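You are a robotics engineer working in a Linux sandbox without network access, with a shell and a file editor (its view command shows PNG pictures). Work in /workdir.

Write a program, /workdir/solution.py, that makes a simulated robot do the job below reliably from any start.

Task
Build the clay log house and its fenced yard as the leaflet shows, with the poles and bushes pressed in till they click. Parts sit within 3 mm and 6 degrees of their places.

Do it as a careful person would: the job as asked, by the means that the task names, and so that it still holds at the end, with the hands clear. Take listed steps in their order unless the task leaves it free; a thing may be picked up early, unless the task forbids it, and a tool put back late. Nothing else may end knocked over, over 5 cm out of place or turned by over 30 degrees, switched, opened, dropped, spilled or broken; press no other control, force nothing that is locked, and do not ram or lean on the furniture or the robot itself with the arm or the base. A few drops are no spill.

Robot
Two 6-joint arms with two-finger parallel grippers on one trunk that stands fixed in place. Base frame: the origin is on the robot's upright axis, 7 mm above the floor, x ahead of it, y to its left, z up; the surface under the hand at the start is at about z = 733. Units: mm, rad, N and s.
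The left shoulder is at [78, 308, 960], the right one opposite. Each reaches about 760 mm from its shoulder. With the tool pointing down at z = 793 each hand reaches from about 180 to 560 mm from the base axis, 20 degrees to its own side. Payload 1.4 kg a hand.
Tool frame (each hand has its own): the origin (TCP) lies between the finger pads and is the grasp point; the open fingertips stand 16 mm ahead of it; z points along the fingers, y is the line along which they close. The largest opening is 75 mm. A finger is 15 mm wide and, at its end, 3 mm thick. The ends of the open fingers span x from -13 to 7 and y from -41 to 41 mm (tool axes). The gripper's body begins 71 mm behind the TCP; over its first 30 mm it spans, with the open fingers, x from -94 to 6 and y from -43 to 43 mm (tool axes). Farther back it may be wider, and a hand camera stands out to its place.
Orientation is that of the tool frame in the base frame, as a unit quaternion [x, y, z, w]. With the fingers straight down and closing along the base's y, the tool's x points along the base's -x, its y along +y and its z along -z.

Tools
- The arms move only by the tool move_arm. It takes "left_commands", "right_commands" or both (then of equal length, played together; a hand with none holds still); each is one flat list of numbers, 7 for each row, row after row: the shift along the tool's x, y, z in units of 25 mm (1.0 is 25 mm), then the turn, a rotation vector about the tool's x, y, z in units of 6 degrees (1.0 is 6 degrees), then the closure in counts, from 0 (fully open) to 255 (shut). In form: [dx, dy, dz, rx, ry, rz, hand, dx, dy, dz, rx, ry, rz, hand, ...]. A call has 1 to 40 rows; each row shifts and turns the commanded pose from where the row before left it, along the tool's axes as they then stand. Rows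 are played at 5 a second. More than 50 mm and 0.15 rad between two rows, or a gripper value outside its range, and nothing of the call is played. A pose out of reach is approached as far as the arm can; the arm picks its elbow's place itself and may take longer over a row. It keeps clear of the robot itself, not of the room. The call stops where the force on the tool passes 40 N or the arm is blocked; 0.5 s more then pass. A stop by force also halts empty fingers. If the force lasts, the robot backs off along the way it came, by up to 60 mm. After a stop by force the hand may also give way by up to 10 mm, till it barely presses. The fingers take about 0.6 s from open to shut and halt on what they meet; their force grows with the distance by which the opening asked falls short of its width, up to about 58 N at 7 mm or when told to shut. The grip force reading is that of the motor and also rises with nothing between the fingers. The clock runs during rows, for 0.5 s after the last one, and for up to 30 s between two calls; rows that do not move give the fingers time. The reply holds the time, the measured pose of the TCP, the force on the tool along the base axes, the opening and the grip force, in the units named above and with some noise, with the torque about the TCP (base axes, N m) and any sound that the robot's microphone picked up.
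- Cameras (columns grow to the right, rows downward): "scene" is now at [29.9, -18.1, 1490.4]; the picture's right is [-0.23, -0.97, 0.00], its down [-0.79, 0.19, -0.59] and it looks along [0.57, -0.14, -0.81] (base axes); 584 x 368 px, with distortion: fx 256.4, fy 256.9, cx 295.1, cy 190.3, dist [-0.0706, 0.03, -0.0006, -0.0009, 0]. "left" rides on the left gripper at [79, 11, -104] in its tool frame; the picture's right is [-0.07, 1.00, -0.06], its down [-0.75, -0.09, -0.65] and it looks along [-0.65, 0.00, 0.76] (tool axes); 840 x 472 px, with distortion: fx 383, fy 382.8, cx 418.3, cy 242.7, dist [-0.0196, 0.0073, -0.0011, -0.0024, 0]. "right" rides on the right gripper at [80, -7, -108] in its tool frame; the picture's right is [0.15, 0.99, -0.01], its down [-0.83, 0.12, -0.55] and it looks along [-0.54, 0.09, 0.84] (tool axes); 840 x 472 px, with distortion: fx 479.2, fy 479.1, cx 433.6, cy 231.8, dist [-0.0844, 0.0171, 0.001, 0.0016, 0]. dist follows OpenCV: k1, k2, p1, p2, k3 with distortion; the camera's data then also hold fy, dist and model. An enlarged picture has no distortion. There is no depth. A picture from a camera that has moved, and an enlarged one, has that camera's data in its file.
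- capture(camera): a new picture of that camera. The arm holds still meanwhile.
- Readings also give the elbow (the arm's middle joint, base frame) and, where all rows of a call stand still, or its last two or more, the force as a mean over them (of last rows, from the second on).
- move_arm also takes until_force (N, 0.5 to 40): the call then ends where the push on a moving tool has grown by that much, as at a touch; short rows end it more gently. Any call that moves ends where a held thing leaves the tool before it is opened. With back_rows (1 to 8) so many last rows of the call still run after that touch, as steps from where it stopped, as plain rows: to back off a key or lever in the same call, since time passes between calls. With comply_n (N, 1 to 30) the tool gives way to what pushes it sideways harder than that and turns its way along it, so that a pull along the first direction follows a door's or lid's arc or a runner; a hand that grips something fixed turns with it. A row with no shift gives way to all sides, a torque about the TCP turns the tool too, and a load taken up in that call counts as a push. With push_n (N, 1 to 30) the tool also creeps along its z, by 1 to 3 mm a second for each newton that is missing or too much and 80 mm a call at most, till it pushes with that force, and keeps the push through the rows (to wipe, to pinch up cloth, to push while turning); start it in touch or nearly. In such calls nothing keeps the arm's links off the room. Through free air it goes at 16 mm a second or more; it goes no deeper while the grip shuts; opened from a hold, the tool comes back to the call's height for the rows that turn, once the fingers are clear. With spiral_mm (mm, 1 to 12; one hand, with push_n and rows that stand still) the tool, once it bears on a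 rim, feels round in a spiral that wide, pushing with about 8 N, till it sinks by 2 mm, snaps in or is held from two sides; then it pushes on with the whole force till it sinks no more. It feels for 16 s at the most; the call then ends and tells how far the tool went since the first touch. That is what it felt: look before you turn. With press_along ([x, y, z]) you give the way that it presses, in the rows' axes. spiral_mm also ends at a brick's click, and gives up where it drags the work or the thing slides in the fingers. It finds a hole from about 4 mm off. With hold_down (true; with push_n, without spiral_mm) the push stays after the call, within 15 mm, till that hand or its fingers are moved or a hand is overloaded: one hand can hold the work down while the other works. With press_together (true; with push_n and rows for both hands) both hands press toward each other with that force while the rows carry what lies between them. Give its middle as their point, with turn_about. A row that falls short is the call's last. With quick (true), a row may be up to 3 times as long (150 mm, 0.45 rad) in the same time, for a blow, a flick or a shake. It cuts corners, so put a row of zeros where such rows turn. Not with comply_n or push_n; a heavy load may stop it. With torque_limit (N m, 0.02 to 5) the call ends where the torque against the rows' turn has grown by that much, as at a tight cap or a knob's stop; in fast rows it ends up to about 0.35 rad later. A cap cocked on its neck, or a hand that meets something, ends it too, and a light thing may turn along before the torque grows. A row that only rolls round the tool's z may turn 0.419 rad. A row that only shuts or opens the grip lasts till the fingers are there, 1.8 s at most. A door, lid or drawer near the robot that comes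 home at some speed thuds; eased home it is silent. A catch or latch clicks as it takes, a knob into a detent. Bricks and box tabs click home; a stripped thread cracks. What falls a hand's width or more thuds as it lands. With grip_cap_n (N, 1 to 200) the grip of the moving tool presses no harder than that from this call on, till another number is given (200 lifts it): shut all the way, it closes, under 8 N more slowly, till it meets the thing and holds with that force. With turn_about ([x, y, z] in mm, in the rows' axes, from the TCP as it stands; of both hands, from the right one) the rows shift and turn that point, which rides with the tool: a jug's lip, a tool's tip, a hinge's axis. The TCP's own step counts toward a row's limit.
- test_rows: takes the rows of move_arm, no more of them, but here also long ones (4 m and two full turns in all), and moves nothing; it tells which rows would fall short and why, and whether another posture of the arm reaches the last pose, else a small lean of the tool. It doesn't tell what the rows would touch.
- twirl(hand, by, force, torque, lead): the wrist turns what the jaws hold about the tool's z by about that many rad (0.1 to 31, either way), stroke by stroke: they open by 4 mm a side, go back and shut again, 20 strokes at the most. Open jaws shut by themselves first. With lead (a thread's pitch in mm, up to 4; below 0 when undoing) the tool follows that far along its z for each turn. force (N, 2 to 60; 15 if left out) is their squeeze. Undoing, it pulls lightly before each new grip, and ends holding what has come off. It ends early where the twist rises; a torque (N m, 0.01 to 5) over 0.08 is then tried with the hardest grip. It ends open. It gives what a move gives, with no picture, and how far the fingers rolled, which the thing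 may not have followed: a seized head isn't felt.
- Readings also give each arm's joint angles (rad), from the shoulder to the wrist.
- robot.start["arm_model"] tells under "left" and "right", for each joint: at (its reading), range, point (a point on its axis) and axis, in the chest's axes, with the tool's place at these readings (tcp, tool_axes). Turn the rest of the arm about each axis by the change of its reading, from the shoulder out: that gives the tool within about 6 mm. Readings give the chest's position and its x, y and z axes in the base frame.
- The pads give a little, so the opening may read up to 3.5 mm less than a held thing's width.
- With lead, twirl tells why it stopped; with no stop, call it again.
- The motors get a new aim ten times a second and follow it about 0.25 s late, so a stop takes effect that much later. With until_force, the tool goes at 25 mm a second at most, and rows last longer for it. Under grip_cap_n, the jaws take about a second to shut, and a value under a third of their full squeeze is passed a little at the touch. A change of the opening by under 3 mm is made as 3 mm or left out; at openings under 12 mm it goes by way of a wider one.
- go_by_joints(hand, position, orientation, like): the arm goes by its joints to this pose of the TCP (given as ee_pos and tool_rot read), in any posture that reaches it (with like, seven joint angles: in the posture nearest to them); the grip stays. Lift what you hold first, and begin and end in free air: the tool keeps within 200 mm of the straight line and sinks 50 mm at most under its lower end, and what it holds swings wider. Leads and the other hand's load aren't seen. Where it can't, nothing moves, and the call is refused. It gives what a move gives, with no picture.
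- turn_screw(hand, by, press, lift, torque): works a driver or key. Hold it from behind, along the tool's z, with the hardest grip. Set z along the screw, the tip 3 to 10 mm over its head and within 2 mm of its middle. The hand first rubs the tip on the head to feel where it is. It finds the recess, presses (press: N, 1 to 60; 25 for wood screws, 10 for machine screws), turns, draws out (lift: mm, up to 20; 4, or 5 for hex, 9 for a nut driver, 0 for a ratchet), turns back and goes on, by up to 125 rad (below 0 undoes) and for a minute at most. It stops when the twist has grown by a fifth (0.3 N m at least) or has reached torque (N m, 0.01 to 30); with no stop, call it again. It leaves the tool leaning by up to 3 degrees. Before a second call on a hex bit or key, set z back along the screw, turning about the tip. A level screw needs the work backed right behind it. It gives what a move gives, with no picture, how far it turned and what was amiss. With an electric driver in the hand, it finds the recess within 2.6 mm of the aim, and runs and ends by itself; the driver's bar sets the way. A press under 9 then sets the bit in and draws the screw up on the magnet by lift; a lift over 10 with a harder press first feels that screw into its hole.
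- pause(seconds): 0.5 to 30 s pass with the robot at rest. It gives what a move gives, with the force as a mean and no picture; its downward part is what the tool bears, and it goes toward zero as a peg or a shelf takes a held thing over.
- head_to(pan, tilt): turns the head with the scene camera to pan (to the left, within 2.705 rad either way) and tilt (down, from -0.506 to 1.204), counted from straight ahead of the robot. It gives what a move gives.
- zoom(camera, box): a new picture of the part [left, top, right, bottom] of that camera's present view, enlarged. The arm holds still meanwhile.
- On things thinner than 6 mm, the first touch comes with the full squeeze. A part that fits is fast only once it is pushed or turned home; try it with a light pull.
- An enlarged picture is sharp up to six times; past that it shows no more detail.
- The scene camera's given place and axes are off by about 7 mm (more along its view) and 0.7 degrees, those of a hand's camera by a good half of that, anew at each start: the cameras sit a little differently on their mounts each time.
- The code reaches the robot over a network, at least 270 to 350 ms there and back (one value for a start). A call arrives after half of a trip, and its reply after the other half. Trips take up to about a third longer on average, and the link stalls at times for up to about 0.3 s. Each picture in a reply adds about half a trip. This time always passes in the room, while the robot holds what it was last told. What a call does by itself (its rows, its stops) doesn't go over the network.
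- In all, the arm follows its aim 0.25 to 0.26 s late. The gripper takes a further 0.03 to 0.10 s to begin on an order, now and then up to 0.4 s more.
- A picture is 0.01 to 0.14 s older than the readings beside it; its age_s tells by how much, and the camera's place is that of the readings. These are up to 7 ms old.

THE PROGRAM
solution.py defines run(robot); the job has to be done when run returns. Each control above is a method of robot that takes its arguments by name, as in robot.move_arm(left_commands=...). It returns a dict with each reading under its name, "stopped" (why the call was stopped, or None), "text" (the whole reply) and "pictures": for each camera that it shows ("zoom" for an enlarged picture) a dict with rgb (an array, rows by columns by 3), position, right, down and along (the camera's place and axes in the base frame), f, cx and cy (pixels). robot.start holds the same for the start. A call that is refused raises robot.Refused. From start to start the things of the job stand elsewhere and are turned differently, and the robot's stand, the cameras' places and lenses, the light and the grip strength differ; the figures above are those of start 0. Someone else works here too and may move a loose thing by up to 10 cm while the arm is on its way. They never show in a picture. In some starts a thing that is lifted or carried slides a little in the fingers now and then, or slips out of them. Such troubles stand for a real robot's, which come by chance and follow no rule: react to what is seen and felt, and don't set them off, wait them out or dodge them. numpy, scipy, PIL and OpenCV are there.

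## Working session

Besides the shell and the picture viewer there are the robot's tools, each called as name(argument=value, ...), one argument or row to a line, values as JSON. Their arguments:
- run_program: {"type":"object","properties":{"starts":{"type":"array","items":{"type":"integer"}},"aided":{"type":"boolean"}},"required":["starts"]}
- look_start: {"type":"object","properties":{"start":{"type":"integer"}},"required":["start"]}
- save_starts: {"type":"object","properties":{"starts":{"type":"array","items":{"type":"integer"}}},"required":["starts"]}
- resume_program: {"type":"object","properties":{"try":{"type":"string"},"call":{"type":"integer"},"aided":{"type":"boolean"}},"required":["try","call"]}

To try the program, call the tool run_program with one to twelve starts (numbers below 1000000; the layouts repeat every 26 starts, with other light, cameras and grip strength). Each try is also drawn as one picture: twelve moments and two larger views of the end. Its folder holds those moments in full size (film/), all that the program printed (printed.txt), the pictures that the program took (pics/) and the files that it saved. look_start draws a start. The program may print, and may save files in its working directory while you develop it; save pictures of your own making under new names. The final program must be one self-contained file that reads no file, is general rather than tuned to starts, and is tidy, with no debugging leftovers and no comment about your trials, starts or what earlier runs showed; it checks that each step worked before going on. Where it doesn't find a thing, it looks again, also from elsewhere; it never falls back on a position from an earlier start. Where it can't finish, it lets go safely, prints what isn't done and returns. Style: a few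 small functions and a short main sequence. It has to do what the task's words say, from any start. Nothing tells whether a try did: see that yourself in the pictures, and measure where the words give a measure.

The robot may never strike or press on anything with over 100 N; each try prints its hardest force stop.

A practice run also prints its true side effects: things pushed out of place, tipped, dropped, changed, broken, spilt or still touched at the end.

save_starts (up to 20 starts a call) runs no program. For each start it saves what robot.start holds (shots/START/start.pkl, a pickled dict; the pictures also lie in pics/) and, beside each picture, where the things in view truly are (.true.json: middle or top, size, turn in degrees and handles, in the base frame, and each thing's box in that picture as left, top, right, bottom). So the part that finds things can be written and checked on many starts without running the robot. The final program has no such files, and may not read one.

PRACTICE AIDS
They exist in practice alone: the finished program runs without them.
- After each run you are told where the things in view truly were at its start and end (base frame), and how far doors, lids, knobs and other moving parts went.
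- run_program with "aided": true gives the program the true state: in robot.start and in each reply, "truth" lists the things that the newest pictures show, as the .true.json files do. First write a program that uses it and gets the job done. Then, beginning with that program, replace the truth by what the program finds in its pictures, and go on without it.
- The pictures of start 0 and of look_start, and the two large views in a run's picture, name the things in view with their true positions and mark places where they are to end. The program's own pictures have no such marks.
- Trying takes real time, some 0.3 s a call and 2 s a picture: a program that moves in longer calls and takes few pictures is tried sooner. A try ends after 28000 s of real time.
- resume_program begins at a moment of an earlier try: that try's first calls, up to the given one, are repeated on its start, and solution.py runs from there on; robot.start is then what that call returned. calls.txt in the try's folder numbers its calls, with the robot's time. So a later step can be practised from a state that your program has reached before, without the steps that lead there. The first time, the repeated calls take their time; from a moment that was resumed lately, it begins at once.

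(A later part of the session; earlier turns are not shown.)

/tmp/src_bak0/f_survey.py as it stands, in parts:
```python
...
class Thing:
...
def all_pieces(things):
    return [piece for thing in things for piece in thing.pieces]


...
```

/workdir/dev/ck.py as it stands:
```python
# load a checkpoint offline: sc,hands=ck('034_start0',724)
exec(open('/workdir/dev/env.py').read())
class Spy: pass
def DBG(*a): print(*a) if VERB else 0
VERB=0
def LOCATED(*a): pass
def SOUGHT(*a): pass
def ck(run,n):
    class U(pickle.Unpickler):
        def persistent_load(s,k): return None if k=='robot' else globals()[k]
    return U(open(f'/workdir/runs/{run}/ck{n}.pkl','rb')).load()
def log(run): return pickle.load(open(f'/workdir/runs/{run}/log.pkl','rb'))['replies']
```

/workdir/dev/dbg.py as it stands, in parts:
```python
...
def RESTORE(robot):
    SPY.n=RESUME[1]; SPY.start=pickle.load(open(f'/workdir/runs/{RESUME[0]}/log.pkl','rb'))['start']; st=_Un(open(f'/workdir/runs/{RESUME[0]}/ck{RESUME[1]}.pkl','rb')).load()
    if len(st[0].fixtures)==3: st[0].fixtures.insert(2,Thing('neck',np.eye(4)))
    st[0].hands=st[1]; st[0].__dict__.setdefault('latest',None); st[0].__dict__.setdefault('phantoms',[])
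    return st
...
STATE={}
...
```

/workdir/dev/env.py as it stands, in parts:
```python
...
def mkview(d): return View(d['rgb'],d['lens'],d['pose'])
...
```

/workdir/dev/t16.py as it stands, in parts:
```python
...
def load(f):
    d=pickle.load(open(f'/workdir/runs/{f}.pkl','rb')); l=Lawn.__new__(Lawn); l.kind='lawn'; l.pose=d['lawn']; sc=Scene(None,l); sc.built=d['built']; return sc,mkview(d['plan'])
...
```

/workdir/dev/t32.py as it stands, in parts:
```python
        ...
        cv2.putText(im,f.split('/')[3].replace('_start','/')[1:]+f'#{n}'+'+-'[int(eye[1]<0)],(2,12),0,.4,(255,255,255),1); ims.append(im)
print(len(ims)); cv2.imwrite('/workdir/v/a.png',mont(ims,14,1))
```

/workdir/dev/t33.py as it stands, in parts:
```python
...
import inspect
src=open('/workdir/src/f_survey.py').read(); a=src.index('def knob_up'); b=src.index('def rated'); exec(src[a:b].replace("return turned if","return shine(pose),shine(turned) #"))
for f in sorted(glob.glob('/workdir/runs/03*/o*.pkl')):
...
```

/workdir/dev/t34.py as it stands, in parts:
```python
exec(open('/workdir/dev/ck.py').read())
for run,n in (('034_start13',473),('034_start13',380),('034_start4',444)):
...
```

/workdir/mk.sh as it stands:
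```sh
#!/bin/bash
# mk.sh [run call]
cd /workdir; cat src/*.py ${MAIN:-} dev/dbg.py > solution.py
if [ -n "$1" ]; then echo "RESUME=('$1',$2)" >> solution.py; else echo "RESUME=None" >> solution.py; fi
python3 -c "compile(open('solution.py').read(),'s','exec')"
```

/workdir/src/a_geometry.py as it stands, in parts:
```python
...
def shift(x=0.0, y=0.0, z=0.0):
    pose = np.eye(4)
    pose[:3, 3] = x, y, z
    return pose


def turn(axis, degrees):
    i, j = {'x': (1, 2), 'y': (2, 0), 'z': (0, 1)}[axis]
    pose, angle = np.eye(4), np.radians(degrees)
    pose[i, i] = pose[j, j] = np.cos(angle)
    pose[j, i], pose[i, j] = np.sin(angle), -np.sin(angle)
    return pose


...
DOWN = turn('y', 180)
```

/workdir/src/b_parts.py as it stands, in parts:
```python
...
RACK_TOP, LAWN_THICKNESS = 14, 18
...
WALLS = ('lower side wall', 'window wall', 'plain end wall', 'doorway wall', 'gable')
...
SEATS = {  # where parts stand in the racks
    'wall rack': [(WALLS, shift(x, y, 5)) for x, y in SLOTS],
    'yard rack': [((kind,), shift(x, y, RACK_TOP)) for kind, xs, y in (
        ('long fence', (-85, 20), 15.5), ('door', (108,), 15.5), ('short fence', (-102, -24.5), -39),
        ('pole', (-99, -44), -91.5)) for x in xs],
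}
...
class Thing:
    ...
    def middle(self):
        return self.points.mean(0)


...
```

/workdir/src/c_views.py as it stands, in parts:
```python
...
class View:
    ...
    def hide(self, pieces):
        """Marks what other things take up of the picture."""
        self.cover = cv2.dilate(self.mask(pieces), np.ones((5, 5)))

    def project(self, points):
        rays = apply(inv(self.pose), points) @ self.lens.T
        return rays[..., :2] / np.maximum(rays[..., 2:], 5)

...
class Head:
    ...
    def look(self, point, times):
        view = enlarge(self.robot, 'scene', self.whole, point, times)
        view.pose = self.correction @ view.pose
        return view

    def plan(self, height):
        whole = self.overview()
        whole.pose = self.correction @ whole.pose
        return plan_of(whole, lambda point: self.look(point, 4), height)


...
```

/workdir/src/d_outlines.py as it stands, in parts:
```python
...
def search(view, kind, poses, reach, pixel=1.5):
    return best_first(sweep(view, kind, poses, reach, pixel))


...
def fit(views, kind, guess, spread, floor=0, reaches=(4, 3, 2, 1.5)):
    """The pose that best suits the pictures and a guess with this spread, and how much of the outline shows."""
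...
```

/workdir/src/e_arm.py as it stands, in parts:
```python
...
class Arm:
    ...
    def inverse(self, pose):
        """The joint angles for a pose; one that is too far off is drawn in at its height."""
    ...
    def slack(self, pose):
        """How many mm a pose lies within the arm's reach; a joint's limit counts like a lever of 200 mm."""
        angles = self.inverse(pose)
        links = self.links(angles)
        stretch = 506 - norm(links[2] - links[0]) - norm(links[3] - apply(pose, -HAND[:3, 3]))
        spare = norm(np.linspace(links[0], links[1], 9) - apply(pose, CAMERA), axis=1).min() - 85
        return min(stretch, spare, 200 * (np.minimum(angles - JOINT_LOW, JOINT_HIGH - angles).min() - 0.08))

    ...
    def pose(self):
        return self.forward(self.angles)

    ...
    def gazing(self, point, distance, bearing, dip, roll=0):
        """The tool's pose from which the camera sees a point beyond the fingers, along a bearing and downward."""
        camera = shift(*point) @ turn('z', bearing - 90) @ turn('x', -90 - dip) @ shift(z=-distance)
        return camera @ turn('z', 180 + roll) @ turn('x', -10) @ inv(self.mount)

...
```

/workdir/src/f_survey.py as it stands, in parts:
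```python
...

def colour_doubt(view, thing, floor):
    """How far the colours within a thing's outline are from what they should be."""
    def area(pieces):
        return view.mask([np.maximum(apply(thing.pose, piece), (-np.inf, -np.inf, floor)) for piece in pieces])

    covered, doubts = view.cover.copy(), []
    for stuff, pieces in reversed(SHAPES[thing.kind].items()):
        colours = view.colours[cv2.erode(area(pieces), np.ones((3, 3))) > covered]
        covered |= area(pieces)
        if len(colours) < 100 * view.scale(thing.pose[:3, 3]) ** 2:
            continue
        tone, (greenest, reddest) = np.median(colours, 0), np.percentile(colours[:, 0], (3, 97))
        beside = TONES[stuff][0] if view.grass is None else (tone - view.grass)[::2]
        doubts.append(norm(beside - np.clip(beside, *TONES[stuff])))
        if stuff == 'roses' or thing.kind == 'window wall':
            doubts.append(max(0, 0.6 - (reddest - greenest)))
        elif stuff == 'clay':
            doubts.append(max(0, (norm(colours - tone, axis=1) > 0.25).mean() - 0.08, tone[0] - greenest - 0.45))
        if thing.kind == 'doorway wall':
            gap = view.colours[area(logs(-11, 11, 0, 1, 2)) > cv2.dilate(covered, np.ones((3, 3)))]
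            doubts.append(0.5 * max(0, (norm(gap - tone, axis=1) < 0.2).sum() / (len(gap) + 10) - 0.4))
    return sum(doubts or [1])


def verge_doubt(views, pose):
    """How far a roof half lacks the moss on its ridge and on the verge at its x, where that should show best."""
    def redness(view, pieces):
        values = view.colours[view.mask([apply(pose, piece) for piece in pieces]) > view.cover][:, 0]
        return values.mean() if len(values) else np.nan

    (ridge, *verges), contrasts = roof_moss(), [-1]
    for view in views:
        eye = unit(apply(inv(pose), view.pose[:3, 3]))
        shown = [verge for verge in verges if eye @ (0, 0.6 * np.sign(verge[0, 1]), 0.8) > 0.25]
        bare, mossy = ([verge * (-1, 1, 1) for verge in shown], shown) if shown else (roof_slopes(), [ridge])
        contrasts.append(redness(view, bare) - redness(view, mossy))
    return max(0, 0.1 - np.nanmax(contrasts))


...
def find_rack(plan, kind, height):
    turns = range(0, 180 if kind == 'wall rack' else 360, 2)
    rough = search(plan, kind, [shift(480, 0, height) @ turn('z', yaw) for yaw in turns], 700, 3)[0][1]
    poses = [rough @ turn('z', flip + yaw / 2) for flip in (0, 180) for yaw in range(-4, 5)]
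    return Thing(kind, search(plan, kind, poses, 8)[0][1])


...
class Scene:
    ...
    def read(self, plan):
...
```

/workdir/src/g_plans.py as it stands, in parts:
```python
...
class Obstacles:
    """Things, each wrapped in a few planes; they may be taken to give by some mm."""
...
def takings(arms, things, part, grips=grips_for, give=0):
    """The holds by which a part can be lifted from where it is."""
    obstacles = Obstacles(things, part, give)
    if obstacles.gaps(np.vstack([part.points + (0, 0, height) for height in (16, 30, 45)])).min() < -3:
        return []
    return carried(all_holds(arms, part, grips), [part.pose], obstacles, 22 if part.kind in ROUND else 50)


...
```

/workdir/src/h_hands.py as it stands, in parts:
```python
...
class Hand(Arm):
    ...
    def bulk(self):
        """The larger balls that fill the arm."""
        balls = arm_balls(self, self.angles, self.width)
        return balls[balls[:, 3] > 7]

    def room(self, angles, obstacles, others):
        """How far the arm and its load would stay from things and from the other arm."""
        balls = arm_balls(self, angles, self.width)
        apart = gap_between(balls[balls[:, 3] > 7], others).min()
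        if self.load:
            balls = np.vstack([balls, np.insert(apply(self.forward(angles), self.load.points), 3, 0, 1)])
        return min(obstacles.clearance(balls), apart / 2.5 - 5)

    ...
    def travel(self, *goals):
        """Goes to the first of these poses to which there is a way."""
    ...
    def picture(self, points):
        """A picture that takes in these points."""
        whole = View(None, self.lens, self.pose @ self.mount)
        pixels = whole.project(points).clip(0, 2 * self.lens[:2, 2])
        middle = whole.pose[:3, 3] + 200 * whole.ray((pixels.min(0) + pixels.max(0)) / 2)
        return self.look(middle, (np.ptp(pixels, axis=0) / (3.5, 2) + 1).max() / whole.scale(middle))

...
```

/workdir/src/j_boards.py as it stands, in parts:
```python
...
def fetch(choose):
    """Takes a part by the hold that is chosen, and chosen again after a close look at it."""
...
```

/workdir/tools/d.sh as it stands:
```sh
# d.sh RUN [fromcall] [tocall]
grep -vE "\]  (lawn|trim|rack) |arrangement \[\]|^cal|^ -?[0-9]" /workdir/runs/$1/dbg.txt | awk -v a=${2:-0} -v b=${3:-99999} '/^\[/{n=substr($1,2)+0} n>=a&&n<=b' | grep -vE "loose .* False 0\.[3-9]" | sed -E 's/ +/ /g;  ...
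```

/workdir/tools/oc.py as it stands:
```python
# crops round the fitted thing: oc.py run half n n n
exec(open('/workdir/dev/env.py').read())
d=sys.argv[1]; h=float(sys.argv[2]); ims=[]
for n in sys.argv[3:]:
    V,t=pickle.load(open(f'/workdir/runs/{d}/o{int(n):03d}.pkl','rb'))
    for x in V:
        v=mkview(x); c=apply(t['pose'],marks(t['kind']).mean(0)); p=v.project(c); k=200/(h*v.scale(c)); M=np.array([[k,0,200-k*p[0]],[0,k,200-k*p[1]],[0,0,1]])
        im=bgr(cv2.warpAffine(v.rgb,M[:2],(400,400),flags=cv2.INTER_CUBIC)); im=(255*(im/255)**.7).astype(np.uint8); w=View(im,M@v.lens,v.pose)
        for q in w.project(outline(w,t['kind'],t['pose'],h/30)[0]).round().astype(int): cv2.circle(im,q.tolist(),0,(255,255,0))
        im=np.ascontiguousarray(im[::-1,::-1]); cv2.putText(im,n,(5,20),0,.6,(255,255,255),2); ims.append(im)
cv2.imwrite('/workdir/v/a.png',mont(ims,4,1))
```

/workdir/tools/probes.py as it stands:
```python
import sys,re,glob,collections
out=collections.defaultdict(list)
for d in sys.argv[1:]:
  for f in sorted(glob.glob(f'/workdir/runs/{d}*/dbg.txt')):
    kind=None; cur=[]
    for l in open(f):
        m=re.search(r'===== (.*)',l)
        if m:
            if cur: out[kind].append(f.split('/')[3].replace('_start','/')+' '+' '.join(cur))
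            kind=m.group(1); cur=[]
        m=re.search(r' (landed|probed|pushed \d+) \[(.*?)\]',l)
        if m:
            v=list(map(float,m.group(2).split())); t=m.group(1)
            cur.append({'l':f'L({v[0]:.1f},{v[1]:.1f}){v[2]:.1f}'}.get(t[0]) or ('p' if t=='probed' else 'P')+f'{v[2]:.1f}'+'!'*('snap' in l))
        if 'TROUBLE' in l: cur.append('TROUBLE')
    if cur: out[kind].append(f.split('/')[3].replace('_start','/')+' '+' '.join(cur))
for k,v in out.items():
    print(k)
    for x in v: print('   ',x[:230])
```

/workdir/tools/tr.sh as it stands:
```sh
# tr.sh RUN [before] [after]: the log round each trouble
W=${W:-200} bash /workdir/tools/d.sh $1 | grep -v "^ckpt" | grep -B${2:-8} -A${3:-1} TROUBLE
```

```bash
cd /workdir && cat > dev/t35.py <<'E'
exec(open('/workdir/dev/ck.py').read())
src=open('/workdir/src/f_survey.py').read(); a=src.index('def colour_doubt'); b=src.index('def verge_doubt'); exec(src[a:b].replace('def colour_doubt','def cd').replace("return sum(doubts or [1])","return np.round(doubts,2)"))
V,t=pickle.load(open('/workdir/runs/035_start7/o018.pkl','rb')); vs=[mkview(x) for x in V]
for v,x in zip(vs,V): v.cover=x['cover']; print(cd(v,Thing(t['kind'],t['pose']),0))
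sc,hands=ck('035_start10',191); plan=sc.plan; plan.hide(all_pieces(sc.house+[p for p in sc.parts if p.kind=='roof half']+sc.fixtures[1:2])); rack=sc.racks[0]
for kinds,seat in SEATS['wall rack']:
    o=[]
    for kind in WALLS:
        g=search(plan,kind,[rack.pose@seat],16)[0][1]; fl=rack.pose[2,3]+RACK_TOP+1; s,p=fit([plan],kind,g,(4,1,.5,4,.5,1),fl); o.append(f'{kind[:5]} {s:.2f} {cd(plan,Thing(kind,p),fl)}')
    print((rack.pose@seat)[:2,3].round(),' | '.join(o))
c=plan.project(rack.pose[:3,3]).astype(int); im=cv2.resize(bgr(plan.rgb)[c[1]-170:c[1]+170,c[0]-180:c[0]+180],None,fx=2.5,fy=2.5,interpolation=cv2.INTER_CUBIC)
o=cv2.imread('/workdir/runs/035_start7/o018.jpg'); o=np.vstack([o[:,:840],o[:,840:]])[:850]
cv2.imwrite('/workdir/v/a.png',np.hstack([im,o]))
E
python3 dev/t35.py
```

```text
[0.   0.21 0.  ]
[0.   0.   0.26]
[ 545. -372.] lower 0.65 [0. 0.] | windo 0.68 [0.   0.31] | plain 0.13 [0.01 0.31] | doorw 0.25 [0.5  0.28 0.  ] | gable 0.07 [0.14 0.85]
[ 487. -379.] lower 0.06 [0.06 0.4 ] | windo 0.32 [0.01 0.  ] | plain 0.67 [0.03 0.27] | doorw 0.64 [0.03 0.27 0.  ] | gable 0.05 [0.43 0.37]
[ 430. -386.] lower 0.57 [0.  0.4] | windo 0.71 [0. 0.] | plain 0.06 [0.04 0.49] | doorw 0.12 [0.03 0.33 0.  ] | gable 0.14 [0.18 0.77]
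[ 372. -393.] lower 0.27 [0. 0.] | windo 0.14 [0.   0.15] | plain 0.26 [0. 0.] | doorw 0.26 [0.   0.   0.18] | gable 0.69 [0. 0.]
[ 528. -237.] lower 0.70 [0. 0.] | windo 0.71 [0.   0.37] | plain 0.30 [0.28 0.57] | doorw 0.24 [0.48 0.31 0.  ] | gable 0.06 [0.05 0.55]
[ 471. -244.] lower 0.49 [0.   0.29] | windo 0.47 [0. 0.] | plain 0.75 [0. 0.] | doorw 0.65 [0.   0.   0.27] | gable 0.07 [0.04 0.35]
[ 413. -251.] lower 0.04 [0.5 0. ] | windo 0.04 [0.5  0.57] | plain 0.53 [0.49 0.  ] | doorw 0.49 [0.48 0.   0.27] | gable 0.10 [0.5 0. ]
[ 355. -258.] lower 0.29 [0. 0.] | windo 0.19 [0.   0.39] | plain 0.21 [0. 0.] | doorw 0.28 [0.  0.  0.1] | gable 0.69 [0. 0.]
```

View /workdir/v/a.png

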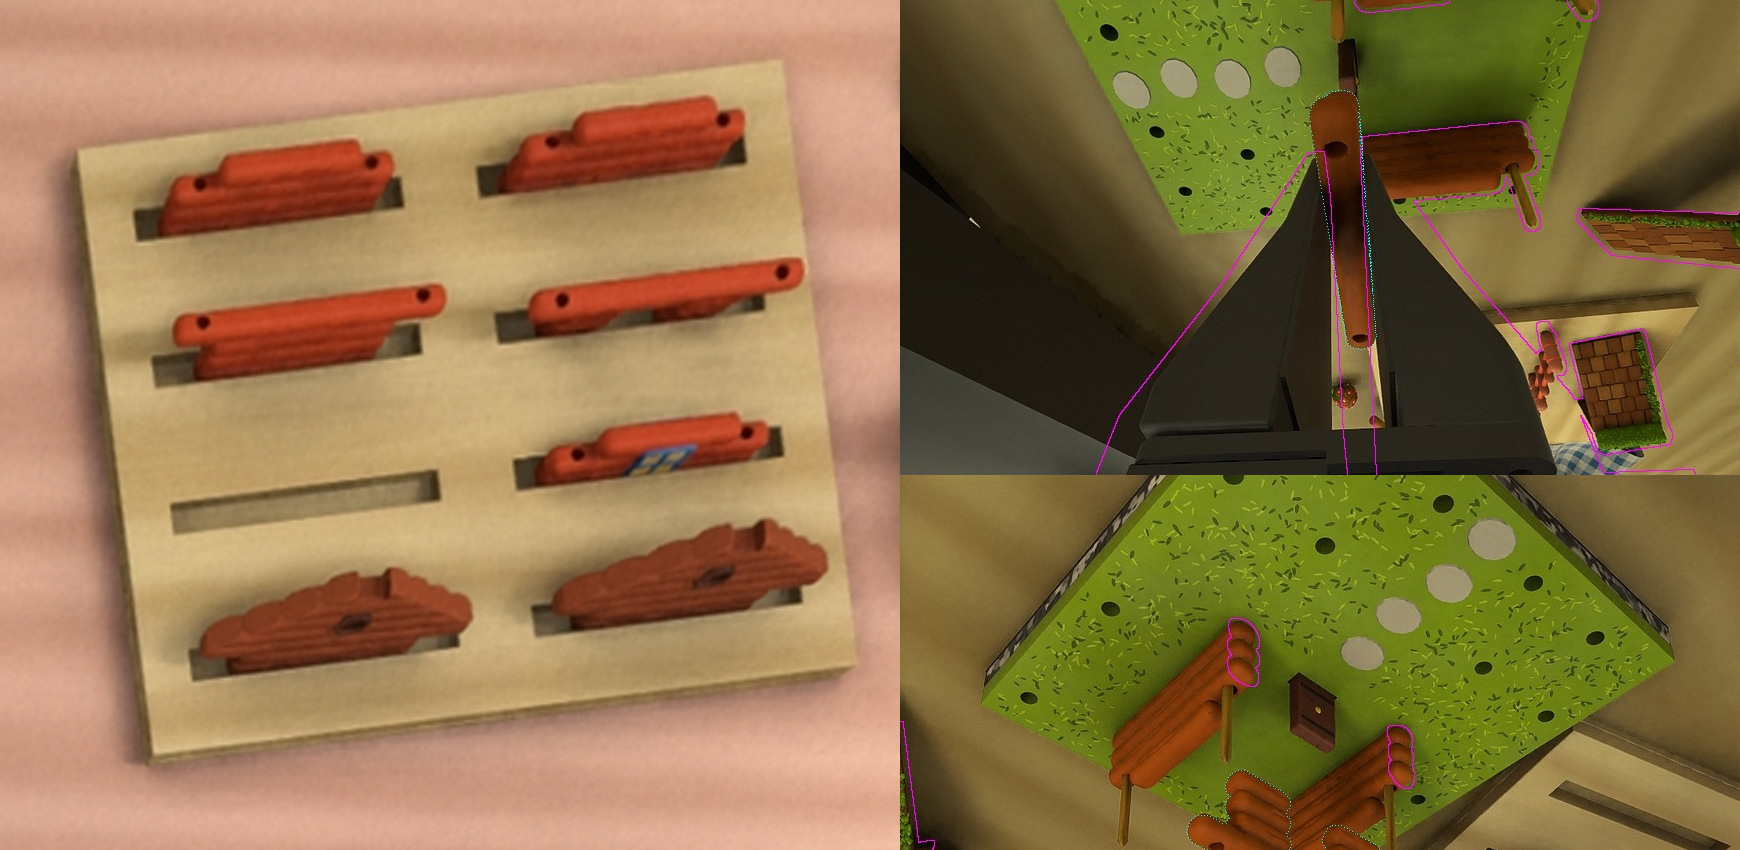

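```bash
cd /workdir && bash tools/d.sh 035_start9 495 700 | grep -v ^ckpt | cut -c1-170; echo; bash tools/tr.sh 035_start8 5 2 | cut -c1-170
```

```text
[503] surveyed; missing [] wall [554 -13.9]
[507] located #37 bush 0 [0 0 -0 0 0 0.] 0.00 0.00 
[507] located #38 bush 0.29 [-5.2 21.9 2.4 -0.1 0.3 -10 ] 0.07 0.37 0.07 0.23 
[516] gripped [-0.2 -0.2 2 -0.1 -0.1 0.2] 8.3
[516] TROUBLE Lost('the fingers miss the bush') grasp < take < fetch < place_part | 
[525] sought #39 bush 0.33 [309.8 9.8 768.3 0.2 179.8 -6.2] 
[540] surveyed; missing [] wall [554 -13.9]
[545] located #40 bush 0 [0 -0 0 0 -0 -0.] 0.00 0.00 
[545] located #41 bush 0.3 [-1.5 0.4 1.1 -0.6 -0.5 -0.1] 0.30 0.06 0.09 0.06 
[551] located #42 bush 0 [0 0 0 0 0 0.] 0.00 0.00 
[551] located #43 bush 0.42 [0.7 -0.1 0.7 0.2 0.3 0.1] 0.42 0.38 0.40 0.33 
[561] gripped [-3.5 -3.1 6.6 -0.3 1.1 -0.1] 7.6
[561] TROUBLE Lost('the fingers miss the bush') grasp < take < fetch < place_part | 
[570] sought #44 bush 0 [310.8 9.4 766.6 171.8 53.4 -0.6] 
[572] sought #45 bush 0.23 [395.5 -94.1 785.7 -161.7 -31.3 53.8] 
[587] loose bush False 0.02 [509.6 158.9 753.8]
[587] loose bush True 0.05 [332.5 -11.2 757.4]
[587] surveyed; missing ['bush'] wall [554 -13.9]
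[595] loose bush True 0.17 [369.8 -63.2 756.5]
[601] located #46 bush 0.23 [-4.7 -8.4 20.7 80 117.9 -0 ] 0.23 0.00 
[607] located #47 bush 0 [-0 0 0 -0 0 0.] 0.00 0.00 
[607] located #48 bush 0.46 [-1.5 -2.2 1.2 0.6 0 0.2] 0.46 0.47 0.42 0.46 
[612] gripped [-1 0.2 0.4 -0 0 0.1] 22.0
[613] fetched bush right 1.33
[628] located #49 bush 0 [0 0 0 0 0 0.] 0.00 0.00 
[628] located #50 bush 0.52 [-6.7 1.6 0.8 0.1 -0.2 -9.8] 0.26 0.50 0.54 0.56 
[632] gripped [-0.3 -0.3 0 -0.1 0.3 -0.1] 22.3
[633] fetched bush right 0.69
[647] located #51 bush 0 [-0 -0 0 0 0 -0.] 0.00 0.00 
[647] located #52 bush 0.53 [1.8 7.3 -0.8 -0.3 -0.3 -0.1] 0.27 0.53 0.52 0.55 
[653] gripped [0 -0.6 0 0.1 0.2 -0.1] 21.6
[654] fetched bush right 0.7
[668] located #53 bush 0.18 [-2.4 0.1 -1.2 -10.9 10.4 -0 ] 0.18 0.18 
[668] TROUBLE Lost('the bush is not where it was') examine < fetch < place_part | 

[196] pushed 5 [-2 0.5 -1.2 0.5 0.6 -0.1] [-3.2, 2.1, 4.8] []
[202] located #8 lower side wall 0.75 [0.6 -0.1 0.1 0.1 0.5 0.2] 0.75 0.67 0.76 0.76 
[202] ===== door
[207] located #9 door 0.39 [5 -0.3 7.1 -0.7 -0.1 -1 ] 0.29 0.28 0.30 0.44 
[211] gripped [-0.3 0.2 0.1 -0.1 0.1 0.1] 0.0
[211] TROUBLE Lost('the fingers miss the door') grasp < take < fetch < place_part | 
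[220] sought #10 door 0.47 [473.2 -443.3 761.5 136.3 101.7 10.3] 
[235] surveyed; missing [] wall [560 -12.6]
--
[990] landed [-2.1 2.1 -2 -0.2 0.1 -0.3] [1.0, 1.2, 9.0]
[993] landed [0.7 -0.9 -0.2 -0.6 -0.3 -0 ] [0.7, 1.0, 7.7]
[994] probed [-0.1 -2 4 -0.8 -0.2 0.1] [-1.2, 0.3, 9.1]
[999] located #83 roof half 0.45 [0.6 0.2 0.7 -0.7 -2.2 0.5] 0.45 0.45 0.44 0.45 
[1001] located #84 roof half 0.45 [0 -0.1 0.2 -0.5 -0.9 0.1] 0.44 0.44 0.45 0.45 0.44 
[1001] TROUBLE Trouble('the roof half does not go in') insert < _dropping < place_part | 
[1019] surveyed; missing [] wall [560 -12.6]
[1019] fetched roof half right 0.23
```

```bash
cd /workdir && bash tools/d.sh 035_start9 440 495 | grep -v ^ckpt | cut -c1-250; python3 tools/oc.py 035_start9 45 36 38 43 46 48 53; cp v/a.png v/b.png; python3 tools/oc.py 035_start8 40 9 10; python3 -c "
import cv2,numpy as np
cv2.imwrite('/workdir/v/a.png',np.vstack([cv2.imread('/workdir/v/b.png'),cv2.imread('/workdir/v/a.png')]))"
```

```text
[440] ===== bush
[448] located #34 bush 0.3 [11.5 -1.1 11 -5.3 -102.3 -0 ] 0.51 0.49 
[454] gripped [-1.4 -0.4 -1.3 -0 0.1 0.1] 22.3
[455] fetched bush right 6.31
[470] located #35 bush 0.3 [0.4 -1.2 1.3 0.7 0.4 0 ] 0.53 0.48 
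[474] gripped [-1.4 -0.2 -0.7 0.2 0.7 -0.3] 20.9
[475] fetched bush right 3.52
[478] TROUBLE Trouble('stopped (right hand): the held thing left the tool; the commanded pose is now the measured one') heed < jump < travel < insert < _dropping < place_part | time_s: 692.2
[488] sought #36 bush 0.33 [305.4 -12.7 771.7 -0.2 178.8 0.7] 
```

View /workdir/v/a.png

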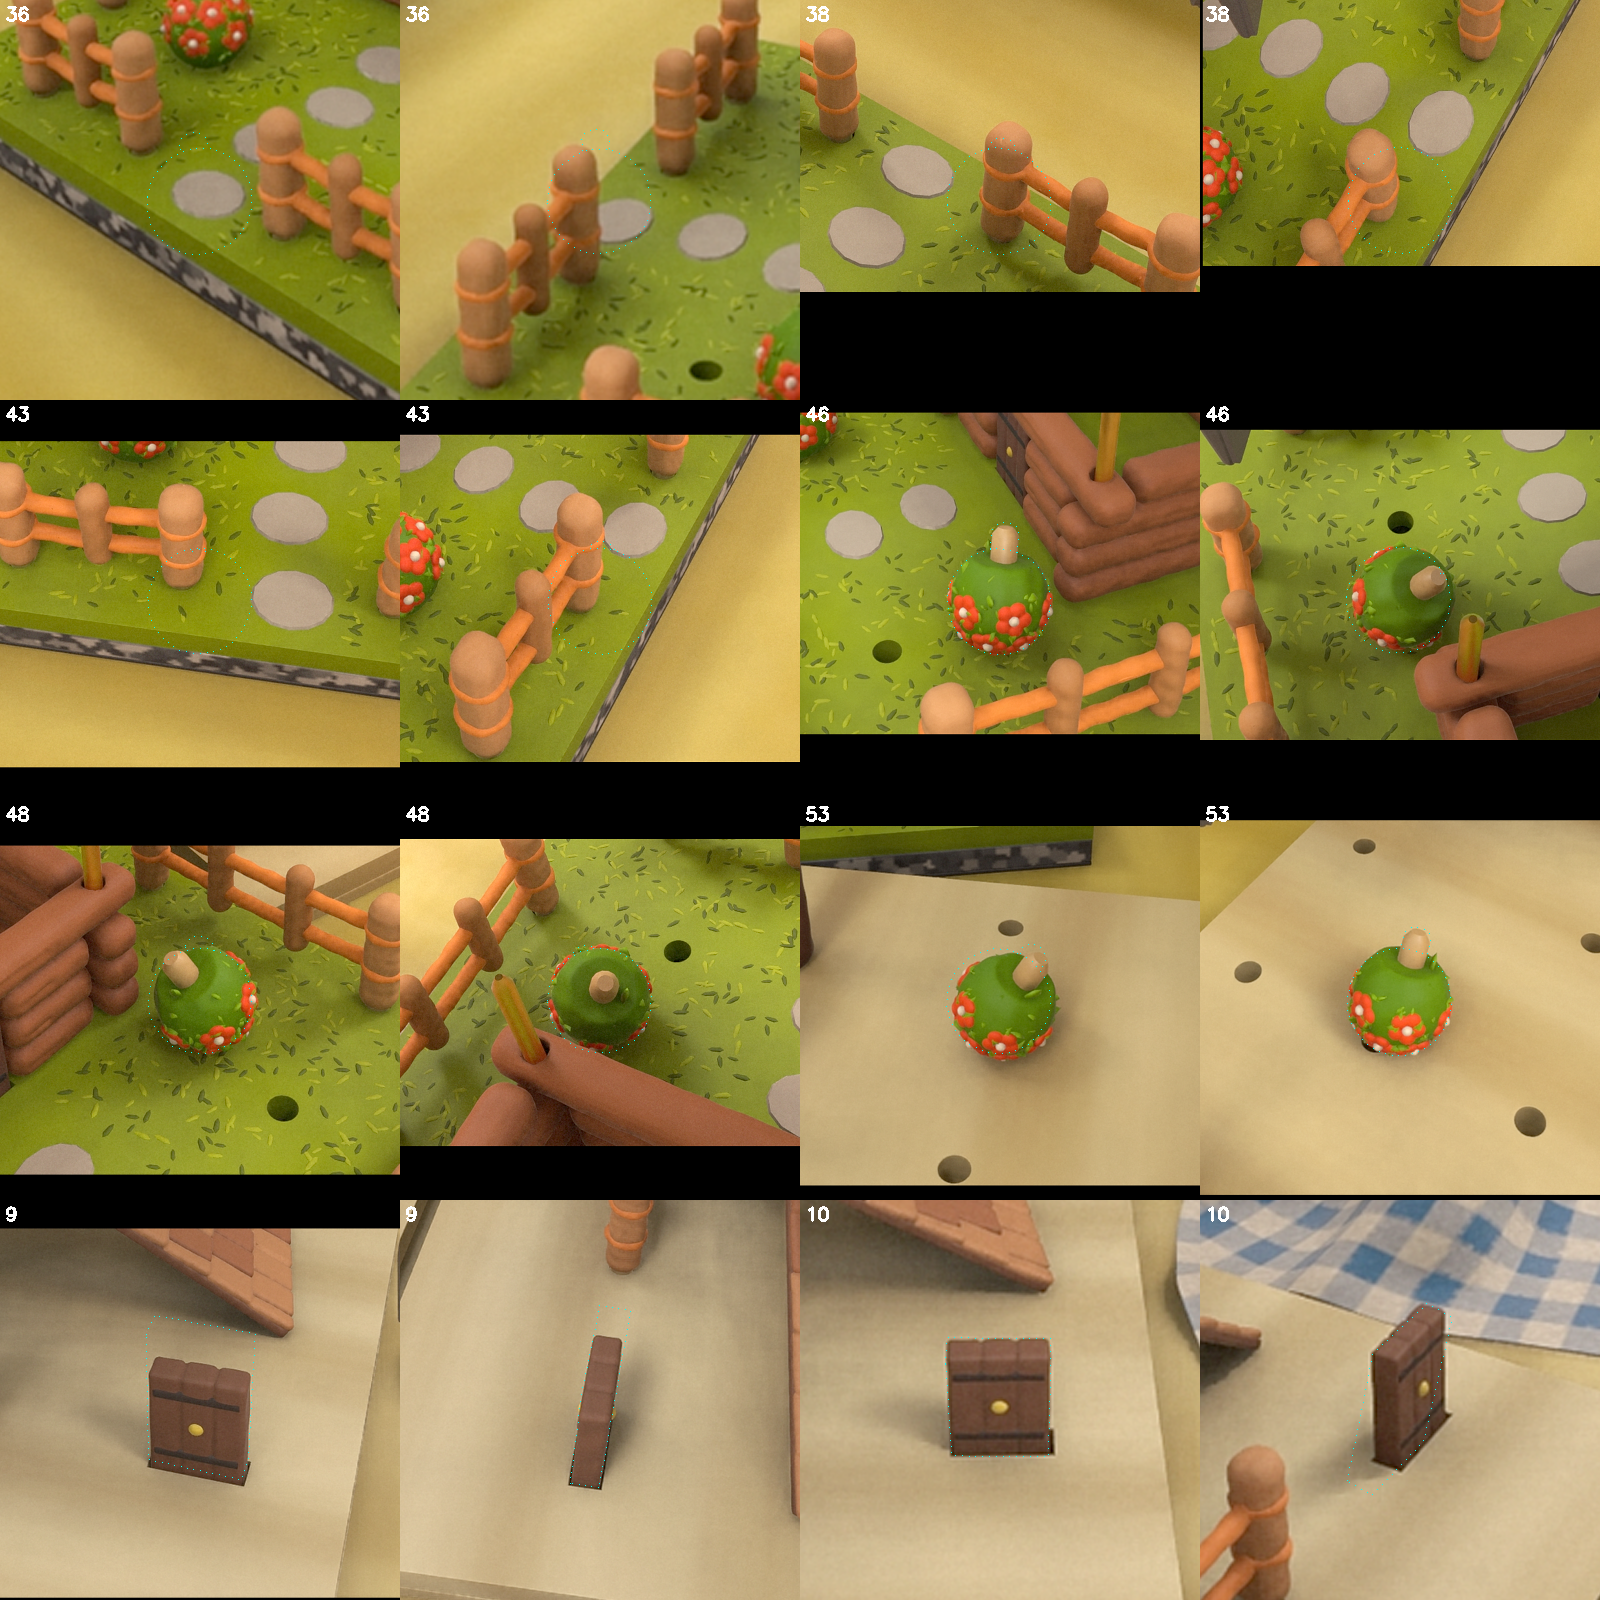

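```bash
cd /workdir && python3 tools/probes.py 035 033_start3 032 | sed -n '/^beam/,$p' | grep -A22 -E "^(roof|beam)" | cut -c1-230 | head -40; bash tools/d.sh 035_start11 1000 1130 | grep -v ^ckpt | cut -c1-130 | head -60
```

```text
beam
    035/11 L(-0.1,0.4)-5.9 P-0.5
    035/6 L(-0.7,-1.2)-5.7 L(-0.4,-0.4)-5.5 P0.1
    035/7 L(-1.1,-0.4)-5.5 L(-0.1,0.0)-6.1 P0.2
    035/8 L(0.6,-0.9)-5.8 P-0.2
    033/3 TROUBLE L(-0.7,0.3)-6.4 L(-0.4,0.2)-6.1 P-0.4
    032/1 L(1.5,0.7)-4.1 P-0.1
roof half
    035/11 L(-0.3,-0.5)-4.2 p-0.9 P-0.5
    035/11 L(1.3,-0.2)-5.5 L(-1.9,1.1)-1.0 L(1.3,-0.6)-4.0 L(1.4,-0.7)-4.6 L(-0.8,-0.6)-2.5 p0.6 L(-0.9,-0.1)-2.4 p0.5 L(1.2,-0.7)0.5 p3.4 L(1.5,-0.2)1.1 L(1.0,-1.0)0.4 p3.1 L(-3.4,1.1)-1.5 L(2.3,1.4)2.4 L(-3.0,-0.1)-1.0 L(2.3,0.3
    035/6 L(1.0,0.5)-1.5 L(1.2,1.5)-1.4 L(0.5,1.4)2.3 p0.3 P-0.6
    035/6 L(1.2,0.2)-4.0 L(-1.5,-0.8)-0.1 L(-2.5,-2.6)-3.1 L(0.2,-0.0)-5.4 P-0.8
    035/7 L(-0.5,-0.8)-3.4 p0.8 L(0.4,-0.3)-3.0 p0.4 P0.8
    035/7 L(-0.4,-0.3)-4.5 p-0.5 P-0.3
    035/8 L(-0.9,-0.4)-3.7 L(-0.5,-0.5)-4.0 p-0.4 P-0.2
    035/8 L(1.0,0.4)-4.2 L(0.9,0.6)-4.6 L(0.4,-1.1)-0.8 p1.8 L(-0.1,-1.4)-1.2 p1.7 L(-1.7,-0.1)-1.7 L(0.9,-0.2)0.7 p2.6 L(-1.0,-0.2)-2.5 p1.9 L(-0.8,-1.0)-1.7 p2.1 L(1.5,-1.1)-0.2 L(0.3,-0.9)-0.9 p3.8 L(-0.1,-0.8)-0.9 p1.7 L(0.8,-
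    033/3 L(-0.2,-0.2)-5.0 P-1.0
    033/3 L(-0.4,0.1)-4.1 P-0.6
    032/1 L(-0.4,0.2)-6.2 P-2.3
    032/1 L(-0.3,0.4)-6.5 P-2.8
drag yard rack [-20   0] right short fence [-20.   0.]
    035/8 L(1.3,0.2)-4.1 P0.3
[1001] landed [2.3 1.4 2.4 0.2 -0.8 0.2] [0.1, 0.3, 0.9]
[1004] landed [-3 -0.1 -1 0.1 0.1 -0.1] [2.8, 3.1, 4.2]
[1013] located #81 roof half 0.41 [1 0.4 1.1 -0.6 -1.2 0.7] 0.41 0.41 0.09 0.42 
[1018] located #82 roof half 0.43 [0.7 -0.5 0.5 -0.6 -1.2 0.7] 0.44 0.44 0.07 0.43 0.38 
[1020] landed [2.3 0.3 2.9 0 -0.9 0.1] [0.0, 1.1, 1.6]
[1023] landed [1.2 -1 1.4 -0 -0.8 -0 ] [2.3, 2.2, 3.2]
[1024] probed [-0.9 -2 3.6 -0.4 -0.2 -0.1] [1.8, 1.0, 7.0]
[1031] located #83 roof half 0.42 [1.1 0.4 0.7 0.8 0.2 0.6] 0.42 0.42 0.42 0.42 
[1033] located #84 roof half 0.43 [0.3 -0.4 0.6 0.3 0.5 0.4] 0.43 0.43 0.43 0.43 0.43 
[1033] TROUBLE Trouble('the roof half does not go in') insert < _dropping < place_part | 
[1052] surveyed; missing [] wall [800 0.]
[1052] fetched roof half right 0.23
[1059] located #85 roof half 0.41 [0.5 -0.5 -1.6 0.4 0.2 -0.1] 0.41 0.41 0.41 0.41 
[1061] located #86 roof half 0.4 [0.4 0.8 -0.2 0.2 -0.5 0.6] 0.40 0.39 0.40 0.40 0.40 
[1065] landed [-1.4 -0.8 -2.8 -0.2 0.3 -0.1] [2.7, 3.5, 5.1]
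[1068] landed [4.9 -0.8 1.1 -0.3 -0.8 0.1] [2.8, 1.7, 2.8]
[1074] located #87 roof half 0.44 [-2.1 1.6 1.4 -0.1 1.7 -0.7] 0.46 0.46 0.46 0.46 
[1075] located #88 roof half 0.45 [-2.4 1.6 1.5 -0.2 2 -1.1] 0.46 0.46 0.47 0.47 0.47 
[1077] landed [-3.2 0.5 0.3 -0.2 0.5 -0.2] [2.5, 2.0, 4.8]
[1080] landed [1.9 -0.5 1.7 -0.1 -0.5 0.1] [1.1, 1.8, 2.6]
[1088] located #89 roof half 0.43 [-1.5 1 1.2 -0.4 2.1 -1 ] 0.43 0.44 0.44 0.44 
[1093] located #90 roof half 0.44 [0.6 0.2 -0.3 0.5 -0.9 0.5] 0.45 0.43 0.43 0.44 0.43 
[1095] landed [2.2 1.1 2.2 -0.1 -1.1 -0 ] [1.8, 1.1, 1.5]
[1098] landed [-2.8 0.2 -0.6 -0.1 -0.3 0.1] [1.6, 2.1, 3.9]
[1107] located #91 roof half 0.4 [1 1.3 -0.5 0.9 -0.6 0.3] 0.39 0.40 0.39 0.41 
[1112] located #92 roof half 0.42 [-0.7 0.8 -0.5 0.6 0.4 -0.5] 0.42 0.42 0.42 0.42 0.42 
[1114] landed [2.7 0.8 1.7 0.1 -1.2 0.1] [3.5, 4.4, 4.9]
[1117] landed [-0.7 0.6 0.4 -0.1 -0.6 0 ] [0.4, -0.4, -0.2]
[1118] probed [-1.6 2.4 3.3 -0.2 -0.4 0.2] [-1.1, -0.8, 5.9]
[1124] located #93 roof half 0.4 [2.9 -2.2 0.3 0.4 -2.6 1.1] 0.37 0.39 0.41 0.42 
[1127] located #94 roof half 0.4 [0.5 -2.6 0.7 -0.4 -0.3 -0.1] 0.41 0.40 0.39 0.42 0.40 
[1129] landed [0.3 0.1 3.3 0 -1.1 0.1] [0.0, 0.5, 0.5]
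[1130] probed [-4.3 -0.1 3.2 -0.2 -0.1 -0.2] [2.0, 2.9, 8.8]
```

```bash
cd /workdir && bash tools/d.sh 035_start11 900 1000 | grep -v ^ckpt | cut -c1-130 | head -50; python3 tools/oc.py 035_start11 70 68 69 70 72 79 88
```

```text
[903] located #67 roof half 0.5 [0.6 0.5 0 -0.3 -1.6 0.2] 0.50 0.50 0.50 0.50 
[903] ===== roof half
[909] located #68 roof half 0.44 [-2.8 -2 -2.2 -0.4 0.2 0.9] 0.26 0.44 0.43 0.44 
[912] gripped [-0.4 -0.1 0.7 -0.1 0.3 -0.1] 11.2
[913] fetched roof half right 0.44
[921] located #69 roof half 0.41 [2.6 0.5 -3.3 -0.1 -2.4 0.6] 0.42 0.42 0.42 0.42 
[923] located #70 roof half 0.39 [1.6 0.2 -2.7 -0.9 -0.8 0.2] 0.39 0.39 0.39 0.39 0.39 
[927] landed [1.3 -0.2 -5.5 0.1 -0.1 0.1] [3.5, 3.5, 2.1]
[930] landed [-1.9 1.1 -1 -0.2 -0.1 0 ] [5.9, 6.4, 3.7]
[935] located #71 roof half 0.38 [-0.2 -1.5 1 0.2 1 -0.8] 0.39 0.39 0.36 0.38 
[936] located #72 roof half 0.39 [0.4 -1.5 1 0.2 0.2 -0.4] 0.40 0.39 0.39 0.38 0.40 
[938] landed [1.3 -0.6 -4 0.2 -0.1 -0.1] [1.3, 1.7, 1.0]
[941] landed [1.4 -0.7 -4.6 -0.1 -0.3 0 ] [3.2, 4.0, 3.2]
[946] located #73 roof half 0.42 [-3.1 -0.2 1.6 -1.5 3.4 -2.1] 0.45 0.44 0.44 0.44 
[950] located #74 roof half 0.4 [-3.2 -0.1 1.4 -1.3 3.7 -2 ] 0.43 0.44 0.43 0.43 0.43 
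[952] landed [-0.8 -0.6 -2.5 -0.2 0.2 -0.2] [2.2, 2.9, 3.3]
[953] probed [-2.1 -0.5 0.6 -0.3 0.4 -0.3] [0.8, 2.0, 9.0]
[956] landed [-0.9 -0.1 -2.4 -0.1 0 0 ] [2.3, 1.8, 1.4]
[957] probed [-2.7 -0.2 0.5 -0.1 0.1 0 ] [-3.4, -4.5, 6.0]
[963] located #75 roof half 0.42 [-0.6 0.9 -1.1 -0 -0.1 0.4] 0.42 0.42 0.42 0.42 
[964] located #76 roof half 0.45 [-2.2 1.4 -0.1 -0.4 1.8 -1 ] 0.46 0.42 0.45 0.46 0.46 
[966] landed [1.2 -0.7 0.5 -0.2 -0.5 -0 ] [3.7, 4.0, 6.4]
[967] probed [-0.1 -1.8 3.4 -0.4 -0.2 0.1] [2.1, 3.3, 11.6]
[970] landed [1.5 -0.2 1.1 -0.3 -0.9 -0.1] [2.3, 3.7, 4.4]
[977] located #77 roof half 0.45 [1.5 0.3 0.1 0.1 -0.8 0.8] 0.45 0.45 0.08 0.11 
[982] located #78 roof half 0.46 [-0.2 -0.2 -0.3 0.1 0 -0.2] 0.46 0.45 0.09 0.46 0.37 
[984] landed [1 -1 0.4 -0.3 -0.7 -0.1] [4.7, 3.6, 2.6]
[985] probed [0 -2 3.1 -0.5 -0.5 -0.1] [0.2, -0.3, 8.0]
[988] landed [-3.4 1.1 -1.5 0.1 0.1 0.1] [2.4, 2.9, 0.4]
[994] located #79 roof half 0.39 [1.2 0.5 -0.3 -0.2 -1.5 0.7] 0.38 0.39 0.08 0.38 
[999] located #80 roof half 0.43 [0 0.5 0.1 -0.6 -0.1 -0.4] 0.43 0.42 0.08 0.42 0.37 
```

View /workdir/v/a.png

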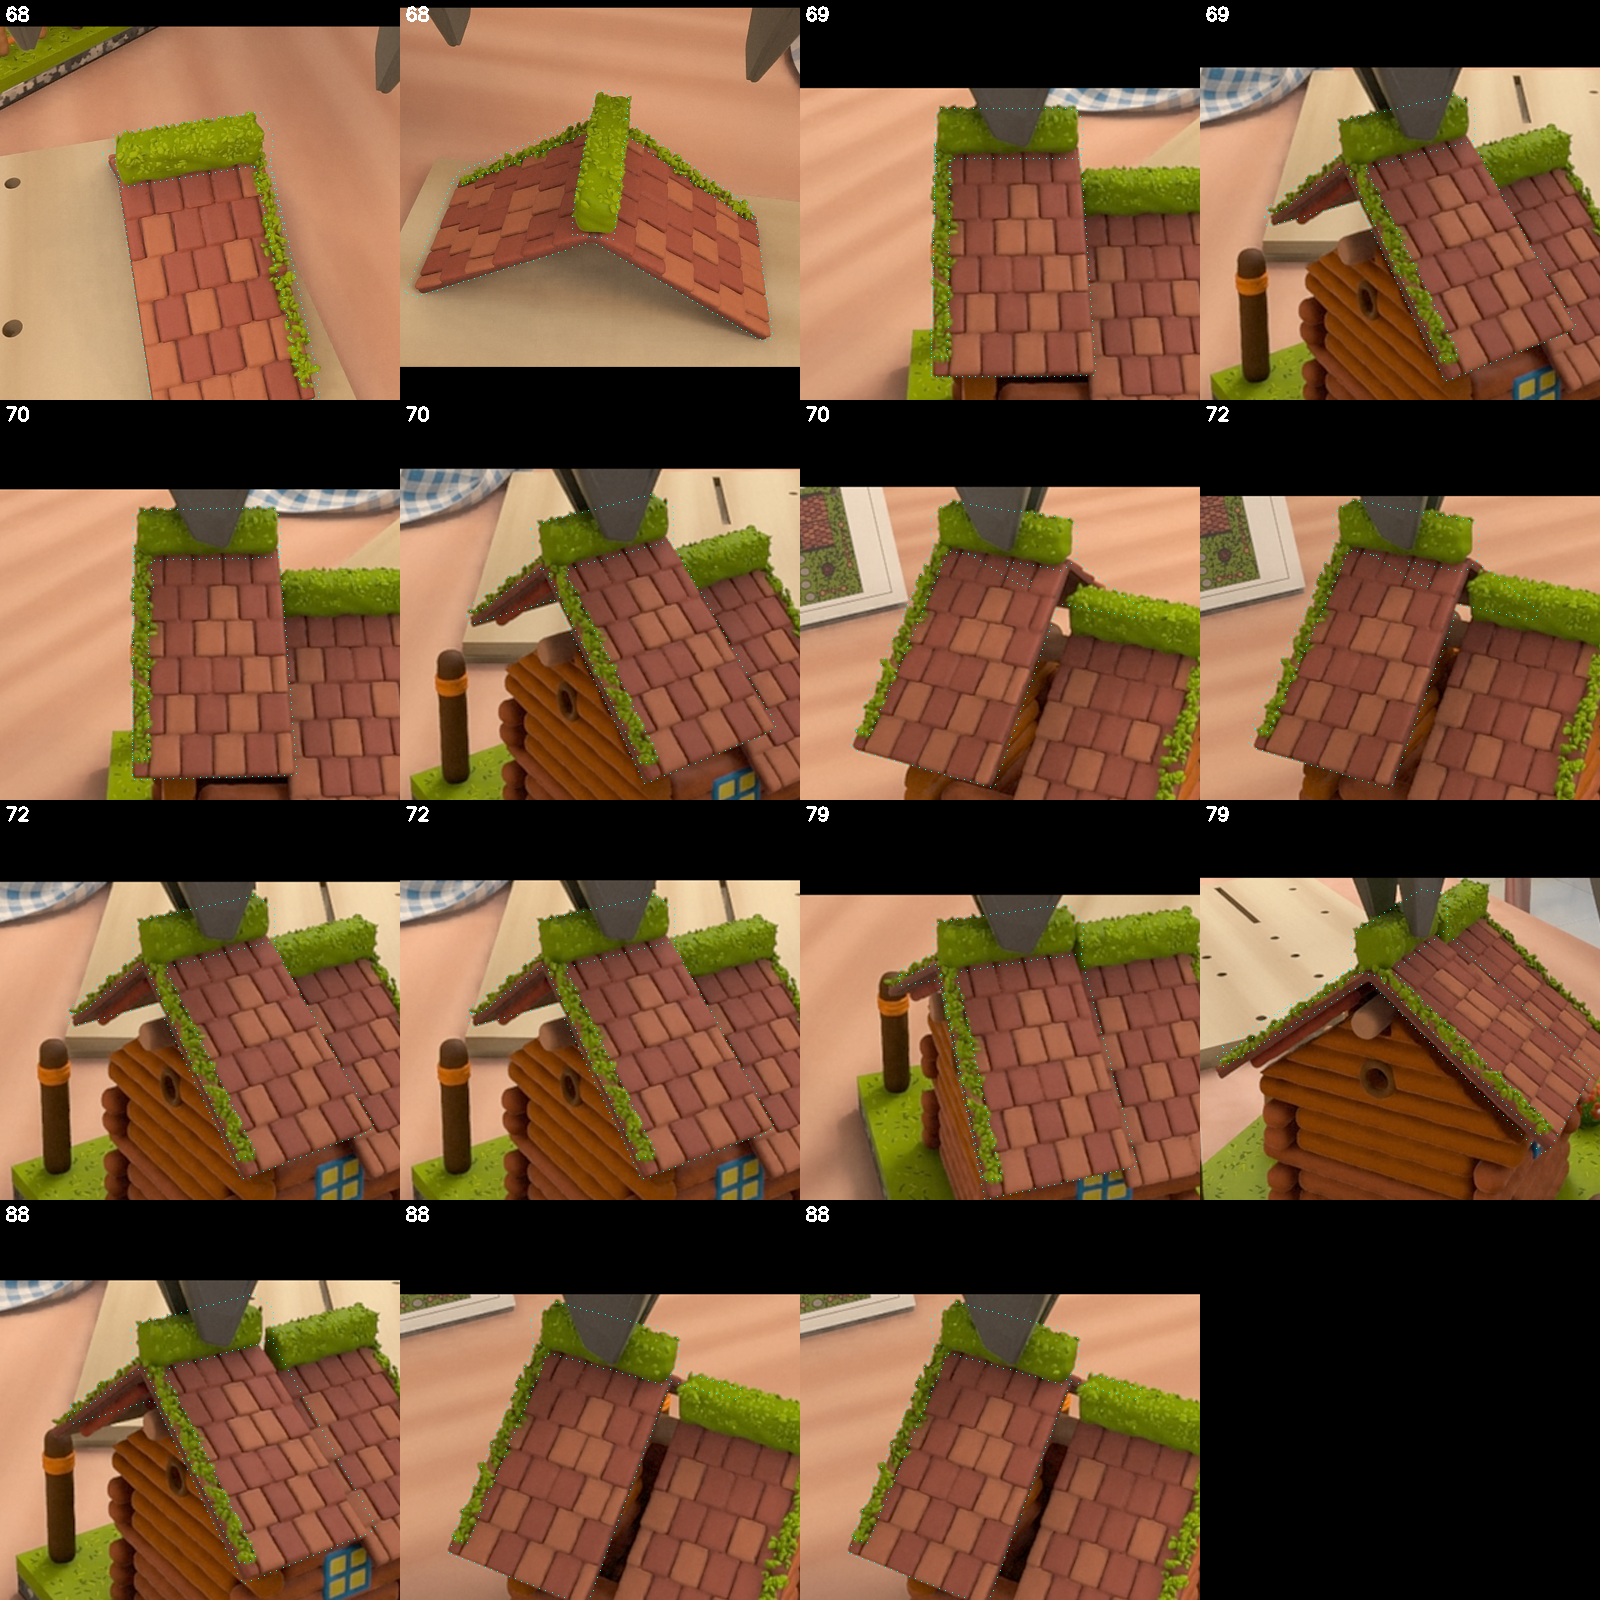

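```bash
cd /workdir && cat > dev/m4.py <<'E'

def run(robot):
    scene, hands = RESTORE(robot); STATE['scene']=scene
    part=min((p for p in scene.parts if p.kind=='roof half'),key=lambda p:p.middle[0])
    hold=fetch(lambda: takings(hands,scene.things,part)[0]); h=hold.arm; o=h.other
    tool=shift(400,-h.side*60,1000)@turn('z',h.side*55)@turn('y',-90)@DOWN
    h.travel(tool); t=h.held; out=[]
    for bearing in range(-180,180,20):
      for dip in (0,25):
        for dist in (230,280):
            p=o.gazing(t.middle,dist,bearing,dip)
            if o.slack(p)>0 and o.room(o.inverse(p),Obstacles(scene.things+[t]),h.bulk())>20:
                with suppress(Trouble):
                    o.travel(p); v=o.picture(np.vstack(t.pieces)); out.append(dict(rgb=v.rgb,lens=v.lens,pose=v.pose))
                break
    for v in (h.picture(np.vstack(t.pieces)),scene.head.look(t.middle,4)): out.append(dict(rgb=v.rgb,lens=v.lens,pose=v.pose))
    pickle.dump((out,t.pose),open('roof.pkl','wb'))
E
MAIN=dev/m4.py ./mk.sh 035_start10 63
```

```text
(no output)
```

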